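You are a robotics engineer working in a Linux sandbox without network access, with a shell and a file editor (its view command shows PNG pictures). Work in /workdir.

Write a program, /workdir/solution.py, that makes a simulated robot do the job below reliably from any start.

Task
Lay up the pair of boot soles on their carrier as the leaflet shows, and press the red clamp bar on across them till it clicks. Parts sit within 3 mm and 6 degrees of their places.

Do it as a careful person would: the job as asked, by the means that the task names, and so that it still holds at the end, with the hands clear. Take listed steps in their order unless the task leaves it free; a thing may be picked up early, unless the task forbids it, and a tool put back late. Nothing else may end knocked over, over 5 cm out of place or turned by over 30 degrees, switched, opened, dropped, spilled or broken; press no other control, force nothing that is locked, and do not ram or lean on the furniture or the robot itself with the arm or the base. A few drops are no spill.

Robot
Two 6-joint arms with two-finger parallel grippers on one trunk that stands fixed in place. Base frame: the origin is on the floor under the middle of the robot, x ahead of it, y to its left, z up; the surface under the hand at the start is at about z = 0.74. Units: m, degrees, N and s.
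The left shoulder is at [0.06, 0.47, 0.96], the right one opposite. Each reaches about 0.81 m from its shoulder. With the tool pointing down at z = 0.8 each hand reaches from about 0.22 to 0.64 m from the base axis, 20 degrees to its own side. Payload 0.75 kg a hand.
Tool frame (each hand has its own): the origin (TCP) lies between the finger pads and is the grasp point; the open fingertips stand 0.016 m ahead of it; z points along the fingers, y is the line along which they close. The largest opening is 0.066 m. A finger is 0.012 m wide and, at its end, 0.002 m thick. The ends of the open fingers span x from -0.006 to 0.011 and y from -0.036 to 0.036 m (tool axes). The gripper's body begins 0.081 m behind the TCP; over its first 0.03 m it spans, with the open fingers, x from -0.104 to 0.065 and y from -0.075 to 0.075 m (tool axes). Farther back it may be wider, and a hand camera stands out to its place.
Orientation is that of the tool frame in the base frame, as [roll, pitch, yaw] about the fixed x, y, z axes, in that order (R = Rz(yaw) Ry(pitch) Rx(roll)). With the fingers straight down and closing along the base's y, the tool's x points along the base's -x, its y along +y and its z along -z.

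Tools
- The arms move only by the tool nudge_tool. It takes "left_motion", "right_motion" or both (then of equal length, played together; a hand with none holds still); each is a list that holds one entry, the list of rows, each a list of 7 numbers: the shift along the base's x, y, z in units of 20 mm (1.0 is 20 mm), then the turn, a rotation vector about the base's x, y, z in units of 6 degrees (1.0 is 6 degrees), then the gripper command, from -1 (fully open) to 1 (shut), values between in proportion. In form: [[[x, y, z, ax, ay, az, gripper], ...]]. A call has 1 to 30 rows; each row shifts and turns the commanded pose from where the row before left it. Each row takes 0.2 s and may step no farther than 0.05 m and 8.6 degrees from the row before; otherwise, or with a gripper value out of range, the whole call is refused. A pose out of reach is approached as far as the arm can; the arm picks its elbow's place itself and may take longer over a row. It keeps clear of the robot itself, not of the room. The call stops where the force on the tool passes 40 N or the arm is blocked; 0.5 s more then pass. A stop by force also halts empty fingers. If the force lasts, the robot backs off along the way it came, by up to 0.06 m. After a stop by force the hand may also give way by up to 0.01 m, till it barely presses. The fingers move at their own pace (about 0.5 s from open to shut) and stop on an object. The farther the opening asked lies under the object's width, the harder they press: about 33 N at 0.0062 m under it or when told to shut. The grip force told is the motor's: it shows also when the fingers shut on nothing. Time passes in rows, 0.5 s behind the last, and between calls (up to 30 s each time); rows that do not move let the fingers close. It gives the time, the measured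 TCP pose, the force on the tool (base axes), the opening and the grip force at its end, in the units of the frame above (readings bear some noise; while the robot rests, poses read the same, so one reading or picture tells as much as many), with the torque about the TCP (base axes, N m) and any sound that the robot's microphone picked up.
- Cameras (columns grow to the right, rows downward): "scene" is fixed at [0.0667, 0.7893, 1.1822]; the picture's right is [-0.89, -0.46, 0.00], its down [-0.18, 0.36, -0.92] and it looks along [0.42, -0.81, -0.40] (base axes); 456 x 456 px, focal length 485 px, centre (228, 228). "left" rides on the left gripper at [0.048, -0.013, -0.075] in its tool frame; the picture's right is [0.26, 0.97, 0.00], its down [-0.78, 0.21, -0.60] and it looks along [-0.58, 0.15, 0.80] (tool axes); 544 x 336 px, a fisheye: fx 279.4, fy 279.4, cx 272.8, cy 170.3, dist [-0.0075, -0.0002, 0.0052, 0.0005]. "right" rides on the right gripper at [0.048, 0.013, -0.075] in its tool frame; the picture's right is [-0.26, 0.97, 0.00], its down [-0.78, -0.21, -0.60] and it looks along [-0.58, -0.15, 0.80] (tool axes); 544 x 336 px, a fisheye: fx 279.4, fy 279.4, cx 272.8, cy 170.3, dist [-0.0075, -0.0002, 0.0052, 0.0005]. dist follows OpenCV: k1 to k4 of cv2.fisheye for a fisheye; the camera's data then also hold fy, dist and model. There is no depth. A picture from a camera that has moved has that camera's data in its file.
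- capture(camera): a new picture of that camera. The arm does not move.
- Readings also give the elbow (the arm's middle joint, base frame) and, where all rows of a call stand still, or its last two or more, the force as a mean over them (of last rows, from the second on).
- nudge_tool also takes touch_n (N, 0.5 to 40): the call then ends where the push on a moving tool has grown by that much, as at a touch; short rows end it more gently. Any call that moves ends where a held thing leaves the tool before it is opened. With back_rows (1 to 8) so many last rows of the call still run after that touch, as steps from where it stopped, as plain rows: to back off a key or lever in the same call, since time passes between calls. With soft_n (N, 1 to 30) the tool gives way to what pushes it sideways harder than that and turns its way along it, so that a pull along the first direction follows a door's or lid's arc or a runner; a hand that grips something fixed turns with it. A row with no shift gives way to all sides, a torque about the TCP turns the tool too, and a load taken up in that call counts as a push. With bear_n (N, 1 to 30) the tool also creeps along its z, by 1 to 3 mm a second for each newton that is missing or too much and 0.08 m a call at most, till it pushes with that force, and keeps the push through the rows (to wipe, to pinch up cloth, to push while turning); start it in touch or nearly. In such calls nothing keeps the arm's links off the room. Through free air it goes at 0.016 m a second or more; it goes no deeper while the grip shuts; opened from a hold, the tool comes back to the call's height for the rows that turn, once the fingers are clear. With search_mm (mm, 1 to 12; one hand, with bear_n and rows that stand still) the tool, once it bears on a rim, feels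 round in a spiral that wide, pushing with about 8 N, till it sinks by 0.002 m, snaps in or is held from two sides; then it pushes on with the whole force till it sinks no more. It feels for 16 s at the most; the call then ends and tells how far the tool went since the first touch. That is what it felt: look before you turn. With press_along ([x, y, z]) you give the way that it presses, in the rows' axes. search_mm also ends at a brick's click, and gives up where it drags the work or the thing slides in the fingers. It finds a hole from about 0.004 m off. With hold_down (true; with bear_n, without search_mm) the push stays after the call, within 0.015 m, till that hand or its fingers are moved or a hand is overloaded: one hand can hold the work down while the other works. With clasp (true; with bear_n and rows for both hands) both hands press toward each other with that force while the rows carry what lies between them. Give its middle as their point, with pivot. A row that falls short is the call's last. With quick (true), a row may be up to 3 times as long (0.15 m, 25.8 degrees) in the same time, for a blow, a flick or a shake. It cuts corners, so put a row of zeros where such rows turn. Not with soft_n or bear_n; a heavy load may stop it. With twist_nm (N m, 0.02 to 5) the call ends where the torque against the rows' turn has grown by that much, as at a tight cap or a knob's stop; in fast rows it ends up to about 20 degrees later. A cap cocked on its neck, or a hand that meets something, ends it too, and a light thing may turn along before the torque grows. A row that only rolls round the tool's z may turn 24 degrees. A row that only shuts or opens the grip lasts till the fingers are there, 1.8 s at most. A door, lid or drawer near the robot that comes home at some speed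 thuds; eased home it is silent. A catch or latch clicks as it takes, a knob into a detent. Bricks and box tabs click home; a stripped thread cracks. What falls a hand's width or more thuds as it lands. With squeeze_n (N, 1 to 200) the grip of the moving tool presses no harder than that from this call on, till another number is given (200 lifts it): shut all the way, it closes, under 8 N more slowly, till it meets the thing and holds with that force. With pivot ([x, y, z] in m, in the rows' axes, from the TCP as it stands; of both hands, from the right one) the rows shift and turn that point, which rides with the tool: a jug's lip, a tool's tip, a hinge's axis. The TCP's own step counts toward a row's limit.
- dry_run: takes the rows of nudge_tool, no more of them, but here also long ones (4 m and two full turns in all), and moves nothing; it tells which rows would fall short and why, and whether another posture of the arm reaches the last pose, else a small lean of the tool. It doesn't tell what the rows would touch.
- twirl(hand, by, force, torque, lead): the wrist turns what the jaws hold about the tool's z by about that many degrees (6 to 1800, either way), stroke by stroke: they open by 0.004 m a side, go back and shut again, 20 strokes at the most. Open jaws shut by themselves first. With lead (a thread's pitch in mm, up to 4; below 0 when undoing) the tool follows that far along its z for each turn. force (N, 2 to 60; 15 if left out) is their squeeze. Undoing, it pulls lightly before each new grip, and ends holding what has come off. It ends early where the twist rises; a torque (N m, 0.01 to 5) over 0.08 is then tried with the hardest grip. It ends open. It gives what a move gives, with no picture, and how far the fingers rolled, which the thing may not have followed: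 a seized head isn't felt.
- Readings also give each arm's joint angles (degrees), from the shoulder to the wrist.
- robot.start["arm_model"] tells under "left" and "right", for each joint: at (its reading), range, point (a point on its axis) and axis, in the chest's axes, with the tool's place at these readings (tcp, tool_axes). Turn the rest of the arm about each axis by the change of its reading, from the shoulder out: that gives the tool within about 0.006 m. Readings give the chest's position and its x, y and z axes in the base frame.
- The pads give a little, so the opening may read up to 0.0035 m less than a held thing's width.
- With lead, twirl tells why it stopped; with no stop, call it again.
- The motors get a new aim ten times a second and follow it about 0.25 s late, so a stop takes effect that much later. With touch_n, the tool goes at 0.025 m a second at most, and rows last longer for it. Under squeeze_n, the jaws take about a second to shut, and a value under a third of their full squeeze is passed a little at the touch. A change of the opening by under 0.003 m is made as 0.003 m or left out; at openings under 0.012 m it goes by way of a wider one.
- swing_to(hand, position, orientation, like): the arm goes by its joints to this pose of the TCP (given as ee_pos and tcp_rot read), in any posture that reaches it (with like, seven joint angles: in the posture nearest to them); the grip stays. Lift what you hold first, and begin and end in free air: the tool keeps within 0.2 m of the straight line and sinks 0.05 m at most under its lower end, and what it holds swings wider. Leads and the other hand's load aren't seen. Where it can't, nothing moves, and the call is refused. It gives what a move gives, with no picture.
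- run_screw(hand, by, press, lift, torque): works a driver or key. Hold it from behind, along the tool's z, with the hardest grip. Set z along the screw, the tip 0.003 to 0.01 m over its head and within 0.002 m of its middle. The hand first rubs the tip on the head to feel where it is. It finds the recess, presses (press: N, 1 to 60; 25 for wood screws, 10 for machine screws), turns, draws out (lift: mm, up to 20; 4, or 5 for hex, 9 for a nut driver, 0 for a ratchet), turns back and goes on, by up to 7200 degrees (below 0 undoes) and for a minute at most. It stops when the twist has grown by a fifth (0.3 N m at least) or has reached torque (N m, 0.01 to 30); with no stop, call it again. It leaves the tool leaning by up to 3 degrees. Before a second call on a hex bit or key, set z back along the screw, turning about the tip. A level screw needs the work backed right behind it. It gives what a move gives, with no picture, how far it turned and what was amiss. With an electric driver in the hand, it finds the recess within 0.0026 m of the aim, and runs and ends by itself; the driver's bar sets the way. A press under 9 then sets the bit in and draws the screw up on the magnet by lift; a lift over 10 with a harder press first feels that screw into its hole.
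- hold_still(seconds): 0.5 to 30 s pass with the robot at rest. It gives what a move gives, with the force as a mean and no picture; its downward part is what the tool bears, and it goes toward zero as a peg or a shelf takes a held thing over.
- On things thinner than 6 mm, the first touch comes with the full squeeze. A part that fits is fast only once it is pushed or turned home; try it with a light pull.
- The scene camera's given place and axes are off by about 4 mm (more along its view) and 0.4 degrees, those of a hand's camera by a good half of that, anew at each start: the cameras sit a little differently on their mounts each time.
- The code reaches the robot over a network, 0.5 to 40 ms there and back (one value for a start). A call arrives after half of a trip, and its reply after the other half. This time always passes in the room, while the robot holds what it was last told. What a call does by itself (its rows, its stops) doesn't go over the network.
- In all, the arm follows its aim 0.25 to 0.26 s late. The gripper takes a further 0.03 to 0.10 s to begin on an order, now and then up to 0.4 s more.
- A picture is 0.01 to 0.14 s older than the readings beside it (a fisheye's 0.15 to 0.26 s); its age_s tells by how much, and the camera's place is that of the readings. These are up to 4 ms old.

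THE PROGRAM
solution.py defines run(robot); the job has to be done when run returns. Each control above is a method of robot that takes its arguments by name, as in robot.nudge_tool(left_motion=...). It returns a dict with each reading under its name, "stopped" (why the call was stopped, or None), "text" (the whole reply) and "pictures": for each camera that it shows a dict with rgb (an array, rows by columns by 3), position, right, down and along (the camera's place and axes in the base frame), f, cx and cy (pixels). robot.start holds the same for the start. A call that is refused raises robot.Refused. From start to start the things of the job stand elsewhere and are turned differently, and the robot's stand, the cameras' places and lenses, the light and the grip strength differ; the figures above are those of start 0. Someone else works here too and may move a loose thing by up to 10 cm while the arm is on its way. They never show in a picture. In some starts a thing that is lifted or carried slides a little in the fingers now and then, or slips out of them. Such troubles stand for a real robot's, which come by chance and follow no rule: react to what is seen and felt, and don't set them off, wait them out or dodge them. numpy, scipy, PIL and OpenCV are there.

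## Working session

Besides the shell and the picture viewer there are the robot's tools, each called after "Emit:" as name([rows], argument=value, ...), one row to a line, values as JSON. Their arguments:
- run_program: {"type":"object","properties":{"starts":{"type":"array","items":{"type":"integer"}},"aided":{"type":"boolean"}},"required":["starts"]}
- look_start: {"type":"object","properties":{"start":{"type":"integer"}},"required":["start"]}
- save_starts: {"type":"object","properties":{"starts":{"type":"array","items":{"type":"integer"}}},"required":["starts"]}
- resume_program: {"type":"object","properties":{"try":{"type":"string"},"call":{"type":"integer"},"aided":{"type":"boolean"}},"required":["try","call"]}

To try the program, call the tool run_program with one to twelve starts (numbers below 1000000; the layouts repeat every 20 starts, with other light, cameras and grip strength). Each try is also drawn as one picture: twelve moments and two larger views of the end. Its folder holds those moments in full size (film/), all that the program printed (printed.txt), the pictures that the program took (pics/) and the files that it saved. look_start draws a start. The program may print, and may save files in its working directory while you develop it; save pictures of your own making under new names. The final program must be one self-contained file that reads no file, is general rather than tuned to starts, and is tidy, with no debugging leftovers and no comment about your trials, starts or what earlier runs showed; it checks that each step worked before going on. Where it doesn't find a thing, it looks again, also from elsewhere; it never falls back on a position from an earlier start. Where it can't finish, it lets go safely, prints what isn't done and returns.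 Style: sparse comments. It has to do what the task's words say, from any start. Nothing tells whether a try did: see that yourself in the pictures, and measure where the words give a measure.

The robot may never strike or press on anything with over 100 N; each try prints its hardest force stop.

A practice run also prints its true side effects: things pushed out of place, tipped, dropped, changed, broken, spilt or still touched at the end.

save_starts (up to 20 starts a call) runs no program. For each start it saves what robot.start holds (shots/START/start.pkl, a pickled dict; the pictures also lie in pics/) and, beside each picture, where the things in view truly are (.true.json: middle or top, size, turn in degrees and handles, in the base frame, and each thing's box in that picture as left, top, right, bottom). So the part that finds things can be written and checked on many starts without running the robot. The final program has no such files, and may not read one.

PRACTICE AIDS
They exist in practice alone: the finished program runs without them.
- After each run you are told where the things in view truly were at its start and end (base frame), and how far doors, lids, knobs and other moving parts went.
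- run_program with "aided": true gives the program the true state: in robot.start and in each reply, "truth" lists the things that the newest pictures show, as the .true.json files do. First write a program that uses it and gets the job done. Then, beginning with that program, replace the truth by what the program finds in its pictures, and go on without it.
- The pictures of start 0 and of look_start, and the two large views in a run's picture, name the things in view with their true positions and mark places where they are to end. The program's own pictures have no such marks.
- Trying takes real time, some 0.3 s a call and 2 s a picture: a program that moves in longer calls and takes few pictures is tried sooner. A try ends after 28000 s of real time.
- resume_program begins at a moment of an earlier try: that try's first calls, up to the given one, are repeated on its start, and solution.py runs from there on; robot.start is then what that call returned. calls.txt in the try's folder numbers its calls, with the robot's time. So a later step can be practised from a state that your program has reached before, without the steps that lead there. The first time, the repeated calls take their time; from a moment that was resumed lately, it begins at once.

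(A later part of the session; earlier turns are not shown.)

```bash
cd /workdir && wc -l src/*.py && cat src/c_shapes.py && cat src/e_colour.py
```

```text
  134 src/a_geom.py
   89 src/b_arm.py
  226 src/c_shapes.py
  246 src/d_vision.py
   13 src/e_colour.py
  168 src/f_plan.py
  260 src/g_job.py
  172 src/h_lay.py
 1308 total


# ---------------------------------------------------------------- shapes, each in its own frame with its underside at z = 0

TABLE, BOARD, SPACERS, PLATE, FLOOR, RIM, POST, PIN = 740.0, 749.0, 761.0, 750.5, 778.0, 782.0, 787.4, 798.3
SUNK = FLOOR - 6
SOLE = [(-149.8, 74.5), (-148.2, 61.8), (-142.6, 50.4), (-133.4, 41.4), (-120.9, 35.3), (-104.8, 32.1), (-83.3, 31.9), (-54.0, 34.5),
        (-30.7, 38.2), (-15.5, 38.6), (-1.6, 33.2), (16.4, 23.0), (35.7, 14.6), (55.1, 10.1), (76.4, 8.7), (96.7, 10.4), (113.7, 14.9),
        (127.6, 22.2), (138.3, 32.1), (145.6, 43.8), (148.8, 56.4), (147.6, 69.4), (142.2, 82.4), (133.1, 94.1), (120.3, 104.1),
        (103.6, 112.1), (83.6, 117.8), (62.8, 120.7), (41.4, 119.7), (9.8, 114.9), (-18.0, 112.5), (-46.8, 113.2), (-80.6, 115.9),
        (-103.0, 116.0), (-119.5, 113.1), (-132.5, 107.1), (-142.0, 98.4), (-147.8, 87.4)]
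HEEL_GROOVE = [(0, 33.67), (15.38, 33.81), (30.63, 31.9), (44.79, 26.1), (55.02, 14.85), (58.43, 0)]
TOE_GROOVE = [(0, 45.57), (15.28, 42.15), (29.88, 36.53), (42.66, 27.57), (51.91, 15.02), (55.82, 0)]
# x, y, z and yaw of each place in the left sole, in the carrier's frame; the right sole mirrors them
PLACES = {'heel cushion': (-104, 73.96, SUNK, 0), 'shank': (-22.06, 74.38, SUNK, -2.31), 'forefoot pad': (69.29, 64.26, SUNK, -7),
          'heel counter': (-83, 73.94, SUNK, 180), 'toe guard': (84.85, 62.44, SUNK, -6.49), 'insole': (0, 70, RIM, 0)}


def place(kind, side):
    if kind == 'clamp bar':
        return level(0, 0, POST, 90)
    x, y, z, yaw = PLACES[kind]
    return level(x, y * side, z, yaw * side)


def spline(points, count, closed=False, cut=0):
    P = np.vstack([points, points[:1]]) if closed else np.array(points, float)
    s = np.r_[0, np.cumsum(norm(np.diff(P, axis=0)))]
    P = CubicSpline(s, P, bc_type='periodic' if closed else 'not-a-knot')(np.linspace(0, s[-1], 600))
    s = np.r_[0, np.cumsum(norm(np.diff(P, axis=0)))]
    at = np.linspace(cut, s[-1] - cut, count, endpoint=not closed)
    return np.stack([np.interp(at, s, c) for c in P.T], 1)


def horseshoe(half, count, cut=0):
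    return spline(np.vstack([np.multiply(half, [1, -1]), half[-2::-1]]), count, cut=cut)


def circle(radius, count):
    a = np.linspace(0, 2 * np.pi, count, endpoint=False)
    return radius * np.c_[np.cos(a), np.sin(a)]


def trapezoid(length, rear, front, radius, count):
    V = np.array([(-length, -rear), (length, -front), (length, front), (-length, rear)]) / 2
    P = []
    for before, corner, after in zip(np.roll(V, 1, 0), V, np.roll(V, -1, 0)):
        u, v = unit(before - corner), unit(after - corner)
        half = np.arccos(u @ v) / 2
        a = np.arctan2(u[0], -u[1]) + np.linspace(0, np.pi - 2 * half, 12)
        P += list(corner + unit(u + v) * radius / np.sin(half) + radius * np.c_[np.cos(a), np.sin(a)])
    P = np.array(P + P[:1])
    s = np.r_[0, np.cumsum(norm(np.diff(P, axis=0)))]
    return np.stack([np.interp(np.linspace(0, s[-1], count, endpoint=False), s, c) for c in P.T], 1)


def tangents(P, closed=True):
    return unit(np.roll(P, -1, 0) - np.roll(P, 1, 0) if closed else np.gradient(P, axis=0, edge_order=2))


def normals(P, closed=True):
    return tangents(P, closed)[:, ::-1] * [1, -1]


def lifted(P, z):
    return np.c_[P, np.broadcast_to(z, len(P))]


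class Shape:
    """A plate, flat or bent: rings around its border, the way out of it there, and convex cells that fill it."""
    grain = 1

    def __init__(self, rings, out, cells, inside, outside):
        self.rings, self.out, self.cells, self.inside, self.outside = rings, out, cells, inside, outside
        self.along = tangents(rings.mean(1))
        self.points = np.vstack([rings[::2, 0], rings[::2, -1]])
        self.centre = (self.points.min(0) + self.points.max(0)) / 2
        self.foot = self.points[self.points[:, 2] < 0.01]

    def edges(self, eye):
        """Edge points, the way along and out of each, and its tone: 1 if lighter inside, -1 if darker, 0 if told by colour."""
        side = unit(np.cross(self.along, self.rings.mean(1) - eye))
        side *= np.sign((side * self.out).sum(1))[:, None]
        outermost = np.einsum('nij,nj->ni', self.rings, side).argmax(1)
        return self.rings[np.arange(len(side)), outermost], self.along, side, np.zeros(len(side))

    def hub(self, pinch):
        """The point about which it can turn in fingers that hold it at a spot."""
        return pinch

    def squashed(self, axis, width):
        S = pose(np.eye(3) + (width / np.ptp(self.points @ axis) - 1) * np.outer(axis, axis), (0, 0, 0))
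        return Shape(apply(S, self.rings), self.out, [apply(S, cell) for cell in self.cells], apply(S, self.inside), apply(S, self.outside))

    def sunk(self, depth):
        """What shows of it in a pocket."""
        shape = copy.copy(self)
        shape.rings = np.maximum(self.rings, [-np.inf, -np.inf, depth])
        shape.cells = [np.maximum(cell, [-np.inf, -np.inf, depth]) for cell in self.cells]
        return shape


def slab(outline, height, bevel, slices=1):
    n = normals(outline)
    rings = np.stack([lifted(outline - n * inset, z) for inset, z in ((bevel, 0), (0, bevel), (0, height - bevel), (bevel, height))], 1)
    cuts = np.linspace(outline[:, 0].min(), outline[:, 0].max(), slices + 1)
    slack = norm(outline[1] - outline[0])
    cells = [rings[(outline[:, 0] > a - slack) & (outline[:, 0] < b + slack)].reshape(-1, 3) for a, b in zip(cuts, cuts[1:])]
    return Shape(rings, lifted(n, 0), cells, lifted(np.vstack([outline - n * 2.5, outline - n * 6]), height), lifted(outline + n * 6, height))


class Wall(Shape):
    def __init__(self, groove, offset, thickness, flare, cut, heights, bow, pale):
        u = np.linspace(-1, 1, 49)
        curve = horseshoe(groove, len(u), cut)
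        n = normals(curve, False)
        self.base = curve + n * (offset + thickness / 2 + bow[0] * u ** 2 + bow[1] * u ** 4)[:, None]
        self.normal, self.flare = n, flare
        self.height = CubicSpline(np.linspace(-1, 1, 9), np.r_[heights[::-1], heights[1:]])(u)

        def sheet(share, out=0):
            return lifted(self.base + n * (out + flare * self.height * share)[:, None], self.height * share)

        rise = np.linspace(0.1, 0.9, 18)
        faces = [np.vstack([sheet(0, d), [sheet(s, d)[-1] for s in rise], sheet(1, d)[::-1], [sheet(s, d)[0] for s in rise[::-1]]])
                 for d in (-thickness / 2, thickness / 2)]
        ends, up = lifted(tangents(curve, False), 0), np.tile([0, 0, 1], (len(u), 1))
        out = np.vstack([-up, [ends[-1]] * len(rise), up, [-ends[0]] * len(rise)])
        corners = np.stack([sheet(s, d) for s in (0, 1) for d in (-thickness / 2, thickness / 2)], 1)
        cells = [corners[k:k + 3].reshape(-1, 3) for k in range(0, len(u) - 1, 2)]
        inside = np.vstack([sheet(s)[1:-1] for s in (0.15, 0.5, 0.85)])
        outside = np.vstack([sheet(0.15, 12), sheet(0.15, -12), sheet(0.85, 12), sheet(0.85, -12), sheet(1) + [0, 0, 10]])
        super().__init__(np.stack(faces, 1), out, cells, inside, outside)
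        self.rings = np.maximum(self.rings, [-np.inf, -np.inf, 2 * pale])
        self.grain = 1 if pale else 0.5
        self.pale, self.top, self.shown = pale, out[:, 2] > 0, np.ones(len(out), bool)
        tips, way, across = [0, -1] * 4, tangents(sheet(1), False), lifted(n, 0)
        self.band = (np.vstack([sheet(1, -thickness / 2)[1:-1], sheet(1, thickness / 2)[1:-1], sheet(1)[tips]]),
                     np.vstack([way[1:-1], way[1:-1], across[tips]]),
                     np.vstack([-across[1:-1], across[1:-1], way[tips] * np.tile([[-1], [1]], (4, 1))]))

    def edges(self, eye):
        """From near by, the top shows as a band: lighter than the wall's faces and, on a dark wall, darker than what lies behind."""
        edges = super().edges(eye)
        if norm(eye) > 260:
            return [a[self.shown] for a in edges]
        X, _, out = self.band
        tone = np.where(self.pale | ((unit(eye - X) * out).sum(1) > 0.08), 1, -1)
        return [np.concatenate([a[self.shown & ~self.top], b]) for a, b in zip(edges, (*self.band, tone))]

    def hub(self, pinch):
        k = norm(self.base - pinch[:2]).argmin().clip(3, len(self.base) - 4)
        radius = norm(self.base[k + 3] - self.base[k - 3]) / norm(self.normal[k + 3] - self.normal[k - 3])
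        return pinch - np.r_[self.normal[k], 0] * min(radius, 120)

    def sunk(self, depth):
        shape = copy.copy(self)
        shape.shown = self.rings[:, 0, 2] > depth + 4
        return shape


def insole(side):
    sole = spline(SOLE, 200, True)
    outline = (sole - normals(sole) * 9 - [0, PLACES['insole'][1]]) * [1, side]
    return slab(outline[::side], 5, 0.3, 24)


SHAPES = {'heel cushion': slab(circle(18.5, 60), 10, 0.7), 'shank': slab(trapezoid(89.3, 17.4, 17.4, 5.8, 110), 10, 0.7),
          'forefoot pad': slab(trapezoid(51.4, 41.5, 59.5, 10.2, 96), 10, 0.7), 'clamp bar': slab(trapezoid(210, 24, 24, 1, 180), 14, 0.5),
          'heel counter': Wall(HEEL_GROOVE, 0.89, 2.2, 0.071, 2.1, [52.9, 50.9, 45, 36.6, 25], (0.1, -0.72), True),
          'toe guard': Wall(TOE_GROOVE, 1.1, 2.0, 0.047, 0.85, [34.6, 33.5, 30.25, 26, 18.9], (0.45, -0.7), False),
          'left insole': insole(1), 'right insole': insole(-1)}


class Carrier:
    """The edges of both soles; each is lighter on its inner side."""
    cells, grain = (), 1

    def __init__(self):
        self.sole = spline(SOLE, 200, True)
        self.pockets = {'heel cushion': circle(19.5, 40), 'shank': trapezoid(91.13, 19.23, 19.23, 6.8, 70),
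                        'forefoot pad': trapezoid(53.1, 43.1, 61.44, 11.05, 60)}
        curves = [(np.eye(4), lifted(self.sole, RIM), normals(self.sole), False)]
        curves += [(place(kind, 1), lifted(P, 6), -normals(P), False) for kind, P in self.pockets.items()]
        for kind, half in (('heel counter', HEEL_GROOVE), ('toe guard', TOE_GROOVE)):
            P = horseshoe(half, 50, 2)
            curves.append((place(kind, 1), lifted(P, 6), normals(P, False), True))
        both = lambda parts: np.vstack([np.vstack(parts) * [1, side, 1] for side in (1, -1)])
        self.points = both([apply(T, P) for T, P, _, _ in curves])
        self.out = both([lifted(n, 0) @ T[:3, :3].T for T, _, n, _ in curves])
        self.groove = np.tile(np.concatenate([[groove] * len(P) for _, P, _, groove in curves]), 2)
        self.centre = np.array([0, 0, FLOOR])
        self.inside = both([lifted(self.sole - normals(self.sole) * 14, RIM)])
        self.outside = both([lifted(self.sole + normals(self.sole) * 7, RIM)])

    def edges(self, eye):
        sight = eye - self.points
        seen = ~self.groove | ((sight * self.out).sum(1) < 0.85 * sight[:, 2])
        return self.points[seen], np.cross([0, 0, 1], self.out[seen]), self.out[seen], np.ones(seen.sum())


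CARRIER = Carrier()
FINGERTIP = np.array([2.4, 0, 17.3])
# one finger in the tool's frame, y counted from its pad
WEDGE = np.array([(7.2, 0.2, 17.6), (7.8, 2, 17.6), (-2.5, 0.2, 17.6), (-3, 2, 17.6), (19.3, 27.4, -40), (21, 6.5, -47), (-29.8, 7.9, -60), (-24, 28, -60)])
BOSS = np.array([(x, y, z) for y in (6.3, 26.5) for x, z in [*(circle(9, 12) + [20.5, -51]), (22, -74), (-24, -74), (-24, -58)]])


def fingers(cell, opening):
    return [(cell + [0, opening / 2, 0]) * [1, side, 1] for side in (1, -1)]


class Fingers:
    """The straight edges of the open fingers."""
    cells, grain = (), 1
    centre = FINGERTIP

    def __init__(self, opening):
        lines = [(WEDGE[a], WEDGE[b], np.linspace(lo, hi, n), out) for a, b, lo, hi, n, out in
                 ((1, 4, 0.04, 0.6, 24, (1, 0, 0)), (2, 6, 0.04, 0.75, 24, (0, -1, 0)), (0, 2, 0.25, 0.75, 6, (0, -1, 1)))]
        self.points = np.vstack(fingers(np.vstack([a + (b - a) * t[:, None] for a, b, t, _ in lines]), opening))
        self.along = np.vstack(fingers(np.vstack([[unit(b - a)] * len(t) for a, b, t, _ in lines]), 0))
        self.out = np.vstack(fingers(np.vstack([[out] * len(t) for _, _, t, out in lines]), 0))

    def edges(self, eye):
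        return self.points, self.along, self.out, -np.ones(len(self.out))


def likeness(rgb, name):
    r, g, b = np.moveaxis(np.log(rgb + 6), -1, 0)
    light, red, blue = np.exp((r + g + b) / 3), r - g, b - g
    return {'light': lambda: ramp(np.log(light), 3.4, 5.3),
            'blue': lambda: ramp(blue - red, 0.25, 0.6) * ramp(blue, 0.08, 0.22) * ramp(light, 60, 95),
            'yellow': lambda: ramp(blue, -0.28, -0.55) * ramp(red, 0.32, 0.2),
            'orange': lambda: ramp(red, 0.16, 0.32) * ramp(blue, -0.15, -0.35),
            'teal': lambda: ramp(red, -0.3, -0.6) * ramp(blue, 0.25, 0.12),
            'red': lambda: ramp(red, 0.3, 0.7) * ramp(blue, -0.3, -0.15),
            'white': lambda: ramp(np.hypot(red - 0.01, blue + 0.03), 0.17, 0.07) * ramp(light, 50, 75),
            'black': lambda: ramp(light, 85, 50)}[name]()
```

```bash
cd /workdir && cat src/a_geom.py src/b_arm.py src/d_vision.py
```

```text
"""Lay up a pair of boot soles on their carrier and press the clamp bar on. Lengths in mm, angles in degrees."""
import copy

import cv2
import numpy as np
from scipy.interpolate import CubicSpline
from scipy.ndimage import gaussian_filter1d
from scipy.spatial.transform import Rotation

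# ---------------------------------------------------------------- geometry


def turn(axis, angle):
    a = np.radians(angle)
    i, j = (axis + 1) % 3, (axis + 2) % 3
    T = np.zeros(np.shape(a) + (4, 4))
    T[..., axis, axis] = T[..., 3, 3] = 1
    T[..., i, i] = T[..., j, j] = np.cos(a)
    T[..., j, i] = np.sin(a)
    T[..., i, j] = -np.sin(a)
    return T


def shift(x=0, y=0, z=0):
    T = np.zeros(np.broadcast(x, y, z).shape + (4, 4)) + np.eye(4)
    T[..., 0, 3], T[..., 1, 3], T[..., 2, 3] = x, y, z
    return T


def level(x, y, z, yaw):
    return shift(x, y, z) @ turn(2, yaw)


def pose(R, p):
    T = shift(*p)
    T[:3, :3] = R
    return T


def inv(T):
    return np.linalg.inv(T)


def apply(T, X):
    return np.asarray(X) @ np.swapaxes(T[..., :3, :3], -1, -2) + (T[..., None, :3, 3] if T.ndim > 2 else T[:3, 3])


def twist(d):
    return pose(Rotation.from_rotvec(d[3:], degrees=True).as_matrix(), d[:3])


def gap_between(A, B):
    """Shift and rotation vector that take B to A, in the common frame."""
    return np.r_[A[:3, 3] - B[:3, 3], Rotation.from_matrix(A[:3, :3] @ B[:3, :3].T).as_rotvec(degrees=True)]


def heading(T):
    return np.degrees(np.arctan2(T[..., 1, 0], T[..., 0, 0]))


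def tilt(T):
    return np.degrees(np.arccos(np.clip(T[..., 2, 2], -1, 1)))


def wrap(a, period=360):
    return (a + period / 2) % period - period / 2


def norm(v):
    return np.linalg.norm(v, axis=-1)


def unit(v):
    return v / (norm(v)[..., None] + 1e-12)


# ---------------------------------------------------------------- kinematics

SIDE = {'left': 1, 'right': -1}
UPPER, KINK, FORE, HAND = 305.85, 11.227, 300.0, 199.8
DOWN = turn(1, 180)


def shoulder(hand):
    return np.array([60, 470 * SIDE[hand], 960.0])


def links(hand, q):
    """Frames at the six joints, then the tool's."""
    q = np.moveaxis(np.asarray(q, float), -1, 0)
    F = [shift(*shoulder(hand)) @ turn(2, q[0])]
    F.append(F[-1] @ turn(1, q[1] + KINK))
    F.append(F[-1] @ shift(z=UPPER) @ turn(1, q[2] - KINK))
    F.append(F[-1] @ shift(z=FORE) @ turn(2, q[3]))
    F.append(F[-1] @ turn(1, q[4]))
    F.append(F[-1] @ turn(2, q[5]))
    return F + [F[-1] @ shift(z=HAND)]


def fk(hand, q):
    return links(hand, q)[-1]


def ik(hand, T, straightest=1.0):
    """Joint angles, and by how much the wrist falls short with the elbow no straighter than given."""
    W = T[..., :3, 3] - HAND * T[..., :3, 2] - shoulder(hand)
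    waist = np.degrees(np.arctan2(W[..., 1], W[..., 0]))
    longest = np.sqrt(UPPER ** 2 + FORE ** 2 + 2 * UPPER * FORE * np.cos(np.radians(straightest)))
    bend = np.arccos((np.minimum(norm(W), longest) ** 2 - UPPER ** 2 - FORE ** 2) / (2 * UPPER * FORE))
    upper = np.degrees(np.arctan2(norm(W[..., :2]), W[..., 2]) - np.arctan2(FORE * np.sin(bend), UPPER + FORE * np.cos(bend)))
    M = turn(1, -upper - np.degrees(bend)) @ turn(2, -waist) @ T
    wrist = np.degrees([np.arctan2(M[..., 1, 2], M[..., 0, 2]), np.arccos(np.clip(M[..., 2, 2], -1, 1)), np.arctan2(M[..., 2, 1], -M[..., 2, 0])])
    return np.stack([waist, upper - KINK, np.degrees(bend) + KINK, *wrist], -1), np.maximum(norm(W) - longest, 0)


def joint_axes(F):
    return np.array([f[:3, k] for f, k in zip(F, (2, 1, 1, 2, 1, 2))]), np.array([f[:3, 3] for f in F[:6]])


def jacobian(hand, q, point=(0, 0, 0)):
    """Shift of a point of the tool and turn of the tool for one degree of each joint."""
    F = links(hand, q)
    axes, origins = joint_axes(F)
    return np.vstack([np.radians(np.cross(axes, apply(F[-1], point) - origins)).T, axes.T])


def gravity(hand, q):
    """Torque of the arm's own weight at each joint, N m."""
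    F = links(hand, q)
    axes, origins = joint_axes(F)
    torque = np.zeros(6)
    for mass, link, centre in ((0.79, 1, (0, 0, 208)), (0.85, 2, (0, 0, 186)), (0.9, 5, (-12, 0, 75))):
        torque[:link + 1] += (np.cross(apply(F[link], centre) - origins, [0, 0, -9.81e-3 * mass]) * axes).sum(1)[:link + 1]
    return torque


# ---------------------------------------------------------------- one soft arm


class Trouble(Exception):
    pass


class Arm:
    """Drives one arm in read joint angles, allowing for the sag and the friction of its joints."""
    SAG = np.array([0, -0.1, 0.35, 0, 0.05, 0]), np.array([0, 0.165, 0, 1.2, 0.3, -2.0])
    BAND = np.array([0.12, 0.5, 0.28, 0.14, 0.17, 0.22]), np.array([0, 0.072, 0, 0, 0, 0])

    def __init__(self, robot, hand):
        self.robot, self.hand = robot, hand
        self.grip, self.trim = -1.0, np.zeros(6)
        self.read(robot.start)
        self.aim, self.astray = self.q.copy(), True

    def read(self, reply):
        h = self.hand
        self.reply = reply
        self.opening = reply[h + '_finger_gap'] * 1000
        self.force = np.array(reply[h + '_force'])
        T = pose(Rotation.from_euler('xyz', reply[h + '_tcp_rot'], degrees=True).as_matrix(), np.array(reply[h + '_ee_pos']) * 1000)
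        q = np.array(reply[h + '_joint angles'])[[0, 1, 3, 4, 5, 6]] * np.where([1, 0, 0, 1, 0, 1], -SIDE[h], 1)
        weight = np.r_[[1 / 0.08 ** 2] * 3, [1 / 0.04 ** 2] * 3]
        J = jacobian(h, q)
        self.q = q + np.linalg.solve(J.T * weight @ J + np.eye(6) / 0.04 ** 2, J.T * weight @ gap_between(T, fk(h, q)))

    def sync(self, q):
        """An absolute move, after which the commanded pose is known."""
        aim = q - self.spring(q)[0]
        T = fk(self.hand, aim)
        angles = Rotation.from_matrix(T[:3, :3]).as_euler('xyz', degrees=True)
        self.read(self.robot.swing_to(hand=self.hand, position=(T[:3, 3] / 1000).tolist(), orientation=angles.tolist()))
        self.aim, self.astray = aim, False

    def spring(self, q):
        torque = gravity(self.hand, q)
        return self.SAG[0] + self.SAG[1] * torque + self.trim, self.BAND[0] + self.BAND[1] * abs(torque)

    def send(self, aims, **options):
        rows = []
        for aim in aims:
            start, count = self.aim, 0
            while True:
                count += 1
                T = fk(self.hand, np.linspace(start, aim, count + 1))
                steps = np.array([gap_between(b, a) for a, b in zip(T, T[1:])])
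                if norm(steps[:, :3]).max() < 48 and norm(steps[:, 3:]).max() < 8.4:
                    break
            rows += [[*(d / [20, 20, 20, 6, 6, 6]).tolist(), float(self.grip)] for d in steps]
            self.aim = np.array(aim)
        for k in range(0, len(rows), 30):
            self.nudge(rows[k:k + 30], **options)
            if self.reply['stopped']:
                self.astray = True
                raise Trouble(f"the {self.hand} arm stopped: {self.reply['stopped']}")

    def nudge(self, rows, **options):
        self.read(self.robot.nudge_tool(**{self.hand + '_motion': [rows]}, **options))

    def follow(self, path, free):
        """Run through joint angles, one row each; then take the tension out so that the arm does not creep. Free moves show the sag."""
        path = np.vstack([self.q, path])
        aims, way = [], np.zeros(6)
        for a, b in zip(path, path[1:]):
            sag, band = self.spring(a)
            new = np.where(abs(b - a) > 0.02, np.sign(b - a), way)
            if not aims or new[1] != way[1]:
                aims.append(a - sag + 0.8 * band * new)
            way = new
            sag, band = self.spring(b)
            aims.append(b - sag + band * way)
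        self.send(aims + [aims[-1]] * 2 + [path[-1] - sag])
        if free:
            self.trim += 0.25 * (self.q - path[-1]).clip(-0.5, 0.5) * (np.ptp(path, axis=0) > 1)

    def rest(self):
        self.send([self.q - self.spring(self.q)[0]])

        self.grip = float(np.clip(1 - opening / 33, -1, 1))

    def jaws(self, opening):
        self.set_grip(opening)
        self.send([self.aim] * 2)


# ---------------------------------------------------------------- pictures


def mount(hand):
    s = SIDE[hand]
    return shift(47.7, -12.8 * s, -74.8) @ turn(2, -14.85 * s) @ turn(1, -36.64) @ turn(2, 90)


def ramp(value, zero, one):
    return np.clip((value - zero) / (one - zero), 0, 1)


def sample(image, uv):
    flat = np.clip(uv, -9, 9999).reshape(-1, 2).astype(np.float32)
    rows = np.resize(flat, (-(-len(flat) // 1024) or 1, 1024, 2))
    values = cv2.remap(image, rows, None, cv2.INTER_LINEAR, borderMode=cv2.BORDER_REPLICATE)
    return values.reshape(-1, *image.shape[2:])[:len(flat)].reshape(uv.shape[:-1] + image.shape[2:])


class View:
    """A hand camera's picture. Its pose, T, is the best estimate of the true one."""

    def __init__(self, picture, arm, white):
        self.hand, self.opening = arm.hand, arm.opening
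        self.rgb = picture['rgb'].astype(np.float32)
        self.focal, self.middle, self.dist = np.array([picture['f'], picture['fy']]), np.array([picture['cx'], picture['cy']]), picture['dist']
        axes = Rotation.from_matrix(np.array([picture['right'], picture['down'], picture['along']]).T).as_matrix()
        self.T = pose(axes, np.array(picture['position']) * 1000)
        self.q = arm.q + np.linalg.lstsq(jacobian(arm.hand, arm.q), gap_between(self.T @ inv(mount(arm.hand)), fk(arm.hand, arm.q)), rcond=None)[0]
        self.white = white
        self.frame = np.zeros(self.rgb.shape[:2], np.uint8)
        v, u = np.indices(self.frame.shape)
        self.frame[3:-3, 3:-3] = 1
        self.frame[np.hypot(u - self.middle[0], v - self.middle[1]) > 295] = 0
        self.free = self.frame
        self.likeness = {}

    def project(self, X, T=np.eye(4)):
        c = apply(inv(self.T) @ T, X)
        r = norm(c[..., :2]) + 1e-9
        a = np.minimum(np.arctan2(r, c[..., 2]), 1.6)
        return c[..., :2] * (a * np.polyval([*self.dist[::-1], 1], a * a) / r)[..., None] * self.focal + self.middle

    def paint(self, cells, T, grow=0, scale=1):
        mask = np.zeros(np.multiply(self.frame.shape, scale), np.uint8)
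        for cell in cells:
            uv = (self.project(cell, T) + 0.5) * scale - 0.5
            cv2.fillConvexPoly(mask, cv2.convexHull((uv * 16).astype(np.int32)), 1, 8, 4)
        return cv2.dilate(mask, cv2.getStructuringElement(cv2.MORPH_ELLIPSE, (2 * grow + 1,) * 2))

    def hide_fingers(self, tool):
        cells = [(c[:, None] + (c - c[:, None]) * np.array([0, 0.25, 0.5])[:, None, None, None]).reshape(-1, 3) for c in fingers(WEDGE, self.opening)]
        self.free = self.frame & ~self.paint(cells, tool, 3) & ~self.paint(fingers(BOSS, self.opening), tool, 5) & 1

    def without(self, parts):
        """The pixels that show neither the fingers nor any of these parts."""
        mask = self.free
        for part in parts:
            mask = mask & ~self.paint(part.shape.cells, part.pose, 4) & 1
        return mask

    def colour(self, name):
        """How much each pixel looks like a thing of that colour, 0 to 1."""
        if name not in self.likeness:
            self.likeness[name] = likeness(cv2.GaussianBlur(self.rgb, (0, 0), 0.7) / self.white.astype(np.float32), name).astype(np.float32)
        return self.likeness[name]


def outline(view, shape, T, free):
    """The visible edge points of a shape, their pixels, and the outward normals and tones there."""
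    X, along, out, tone = shape.edges(apply(inv(T), view.T[:3, 3]))
    uv = view.project(X, T)
    n = unit(view.project(X + along * 0.01, T) - uv)[:, ::-1] * [1, -1]
    spread = (n * (view.project(X + out * 0.01, T) - uv)).sum(1) * 100
    n *= np.sign(spread)[:, None]
    seen = (sample(free, uv) > 0) & (abs(spread) > 0.4)
    if shape.cells:
        seen &= (tone != 0) | (sample(view.paint(shape.cells, T, scale=2), (uv + n * 1.5) * 2 + 0.5) == 0)
    return X[seen], uv[seen], n[seen], tone[seen, None]


def find_edges(view, colour, uv, n, tone, reach):
    """Offset along each normal to the likeliest edge, and whether there is one."""
    s = np.arange(-reach - 2.5, reach + 2.6, 0.5)
    line = uv[:, None] + n[:, None] * s[:, None]
    slope = gaussian_filter1d(sample(view.rgb, line), 1.2, axis=1, order=1) * 2
    like = sample(view.colour(colour), line)
    strength = np.where(tone, -tone * slope.mean(2), norm(slope) / 1.7)
    worth = np.where(tone, 1, 0.15 + np.clip(np.roll(like, 4, 1) - np.roll(like, -4, 1), 0, 1))
    peak = (strength > np.roll(strength, 1, 1)) & (strength >= np.roll(strength, -1, 1)) & (strength > 2.5) & (abs(s) <= reach)
    score = np.where(peak, worth * np.sqrt(abs(strength)) * np.exp(-1.5 * (s / reach) ** 2), 0)
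    k = score.argmax(1).clip(1, len(s) - 2)
    a, b, c = (strength[np.arange(len(k)), k + d] for d in (-1, 0, 1))
    return s[k] + (0.25 * (a - c) / np.minimum(a - 2 * b + c, -1e-6)).clip(-0.5, 0.5), score.max(1) > 0


class Fit:
    """Pose of a shape refined on its edges in some views. A prior is a pose and its spread in the axes of a frame."""

    def __init__(self, views, shape, colour, T, spread, prior=None, frame=None, free=None):
        prior = T if prior is None else prior
        frame = pose(np.eye(3), apply(prior, shape.centre)) if frame is None else frame
        free = free or [view.free for view in views]
        stiffness = np.diag(1 / np.square(spread))
        self.T = T
        for reach in np.maximum(np.array([6, 5, 4, 3, 2, 2]) * shape.grain, 2):
            away = gap_between(inv(frame) @ self.T @ inv(prior) @ frame, np.eye(4))
            H, b, misses = stiffness.copy(), -stiffness @ away, []
            for view, mask in zip(views, free):
                X, uv, n, tone = outline(view, shape, self.T, mask)
                if len(X) < 3:
                    continue
                offset, found = find_edges(view, colour, uv, n, tone, reach)
                X = apply(inv(frame) @ self.T, X)
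                G = np.stack([((view.project(X + d * 0.01, frame) - uv) * n).sum(1) * 100 for d in np.eye(3)], 1)
                J = np.hstack([G, np.radians(np.cross(X, G))])
                weight = found / (1 + (offset / (0.25 * reach)) ** 2) / (0.4 * reach) ** 2
                H += J.T * weight @ J
                b += J.T * weight @ offset
                misses += list(np.where(found, abs(offset), 9))
            self.T = frame @ twist(np.linalg.solve(H, b)) @ inv(frame) @ self.T
        self.count = len(misses)
        self.share = np.sum(np.exp(-0.5 * np.square(np.divide(misses, 0.8 if len(views) == 1 else 1.3)))) / (self.count + 5)
        self.covariance = inv(H)


JITTER = np.vstack([np.zeros(6), np.random.default_rng(0).normal(size=(200, 6))])


def lock(views, shape, colour, T, span, spread, frame=None, free=None, tries=3):
    """Search the poses within a span of T for the shape's contrast, and refine the best of them."""
    frame = pose(np.eye(3), apply(T, shape.centre)) if frame is None else frame
    free = free or [view.free for view in views]
    moved = lambda d: frame @ shift(*d.T[:3]) @ turn(0, d.T[3]) @ turn(1, d.T[4]) @ turn(2, d.T[5]) @ inv(frame) @ T
    likes = [cv2.GaussianBlur(np.dstack([view.colour(colour), view.colour('light')]), (0, 0), 1.5 * shape.grain) for view in views]

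    def contrast(d, about):
        score = -0.5 * np.square(d / spread).sum(1)
        for view, mask, like in zip(views, free, likes):
            X, _, n, tone = (a[::len(a) // 200 + 1] for a in outline(view, shape, about, mask))
            uv, n = view.project(X, moved(d)), 2.5 * shape.grain * n
            step = np.tanh(3 / shape.grain * (sample(like, uv - n) - sample(like, uv + n)))
            score += (np.where(tone.T, tone.T * step[..., 1], step[..., 0]) * sample(mask, uv)).sum(1)
        return score

    grid = np.stack(np.meshgrid(*[np.linspace(-s, s, 2 * int(min(np.ceil(s / 2), 6)) + 1) for s in span]), -1).reshape(-1, 6)
    score, fits = contrast(grid, T), []
    for _ in range(tries):
        best = grid[score.argmax()]
        score[abs(grid - best).max(1) < 3.1] = -np.inf
        for scale in (1, 1, 0.6, 0.4) * (shape.grain < 1):
            near = best + JITTER * scale * np.minimum(spread, 2) / 1.5
            best = near[contrast(near, moved(best)).argmax()]
        fits.append(Fit(views, shape, colour, moved(best), spread, T, frame, free))
        if fits[-1].share > 0.8 or np.isinf(score).all():
            break
    return max(fits, key=lambda fit: fit.share)


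def search(views, free, shape, colour, z, box, yaws, count=2, cell=2.5):
    """Level poses at height z, anywhere in a box of the table, at which all views show the shape's colour and none around it."""
    x, y = np.meshgrid(np.arange(box[0], box[1], cell), np.arange(box[2], box[3], cell), indexing='ij')
    points = np.vstack([shape.inside, shape.outside])
    weights = np.r_[np.full(len(shape.inside), 1 / len(shape.inside)), np.full(len(shape.outside), -1 / len(shape.outside))]
    floors = np.round((points[:, 2] - points[0, 2]) / 8) * 8 + points[0, 2]
    centre = shape.centre * [1, 1, 0]
    half = int(norm(points[:, :2] - centre[:2]).max() / cell) + 2
    scores = np.zeros((len(yaws),) + x.shape, np.float32)
    for floor in np.unique(floors):
        uvs = [view.project(np.stack([x, y, np.full_like(x, z + floor)], -1)) for view in views]
        like = np.array([sample(view.colour(colour), uv) for view, uv in zip(views, uvs)])
        seen = np.array([sample(mask, uv) for mask, uv in zip(free, uvs)]) > 0
        layer = np.where(seen.any(0), (np.where(seen, like, 9).min(0) + (like * seen).sum(0) / np.maximum(seen.sum(0), 1)) / 2, 0.2)
        for score, yaw in zip(scores, yaws):
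            kernel = np.zeros((2 * half + 1,) * 2, np.float32)
            i, j, _ = (np.round(apply(turn(2, yaw), points[floors == floor] - centre) / cell).astype(int) + half).T
            np.add.at(kernel, (i, j), weights[floors == floor])
            score += cv2.filter2D(layer.astype(np.float32), -1, kernel)
    found = []
    for _ in range(count):
        k, i, j = np.unravel_index(scores.argmax(), scores.shape)
        found.append((scores[k, i, j], level(x[i, j], y[i, j], z, yaws[k]) @ shift(*-centre)))
        scores[abs(wrap(np.array(yaws) - yaws[k])) < 35, max(i - 5, 0):i + 6, max(j - 5, 0):j + 6] = -9
    return found


# ---------------------------------------------------------------- where the arms and the carrier truly are


class Calibration:
    """Kalman filter over each arm's joint offsets, flex and camera mount, and the carrier's x, y and yaw."""
    SPREAD = [2, 2, 2, 3, 3, 3] + [0.08, 0.15, 0.5, 1.0] + [0.2, 0.2, 0.2, 0.3, 0.3, 0.3]

    def __init__(self):
        self.x = np.zeros(2 * len(self.SPREAD) + 3)
        self.P = np.diag(np.square(self.SPREAD * 2 + [0, 0, 0]))
        self.mounts, self.mounted = {hand: mount(hand) for hand in SIDE}, dict.fromkeys(SIDE, False)

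    def block(self, hand):
        return np.arange(len(self.SPREAD)) + len(self.SPREAD) * (hand == 'right')

    def offsets(self, hand, q, x=None):
        own = (self.x if x is None else x)[self.block(hand)]
        return own[:6] + np.r_[0, own[6:10], 0] * (gravity(hand, q) - [0, 8, 4, 0, 0, 0])

    def tool(self, hand, q, x=None):
        return fk(hand, q + self.offsets(hand, q, x))

    def mount(self, hand, x=None):
        return shift(*FINGERTIP) @ twist((self.x if x is None else x)[self.block(hand)][10:]) @ shift(*-FINGERTIP) @ self.mounts[hand]

    def camera(self, view, x=None):
        return self.tool(view.hand, view.q, x) @ self.mount(view.hand, x)

    def reading(self, hand, q):
        """What the joints read when they truly stand at q."""
        return q - self.offsets(hand, q - self.offsets(hand, q))

    def carrier(self, x=None):
        a, b, yaw = (self.x if x is None else x)[-3:]
        return level(a, b, 0, yaw)

    def loosen(self, mm, T=None):
        if T is not None:
            self.x[-3:] = T[0, 3], T[1, 3], heading(T)
        self.P[-3:, -3:] += np.diag([mm, mm, mm / 4]) ** 2

    def update(self, view, fit):
        """Take in a fit of the carrier in a view."""
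        seen, middle = inv(view.T) @ fit.T, shift(*CARRIER.centre)
        miss = lambda x: gap_between(self.camera(view, x) @ seen @ middle, self.carrier(x) @ middle)
        noise = 4 * fit.covariance + np.diag([0.4] * 3 + [0.1] * 3) ** 2
        x = self.x.copy()
        for _ in range(2):
            r = miss(x)
            H = np.zeros((6, len(x)))
            for k in [*self.block(view.hand), -3, -2, -1]:
                H[:, k] = (r - miss(x + np.eye(len(x))[k] * 1e-3)) * 1e3
            K = self.P @ H.T @ inv(H @ self.P @ H.T + noise)
            x = self.x + K @ (r + H @ (x - self.x))
        self.x, self.P = x, self.P - K @ H @ self.P
        self.P = (self.P + self.P.T) / 2
        view.T = self.camera(view)
        view.carrier = view.T @ seen
```

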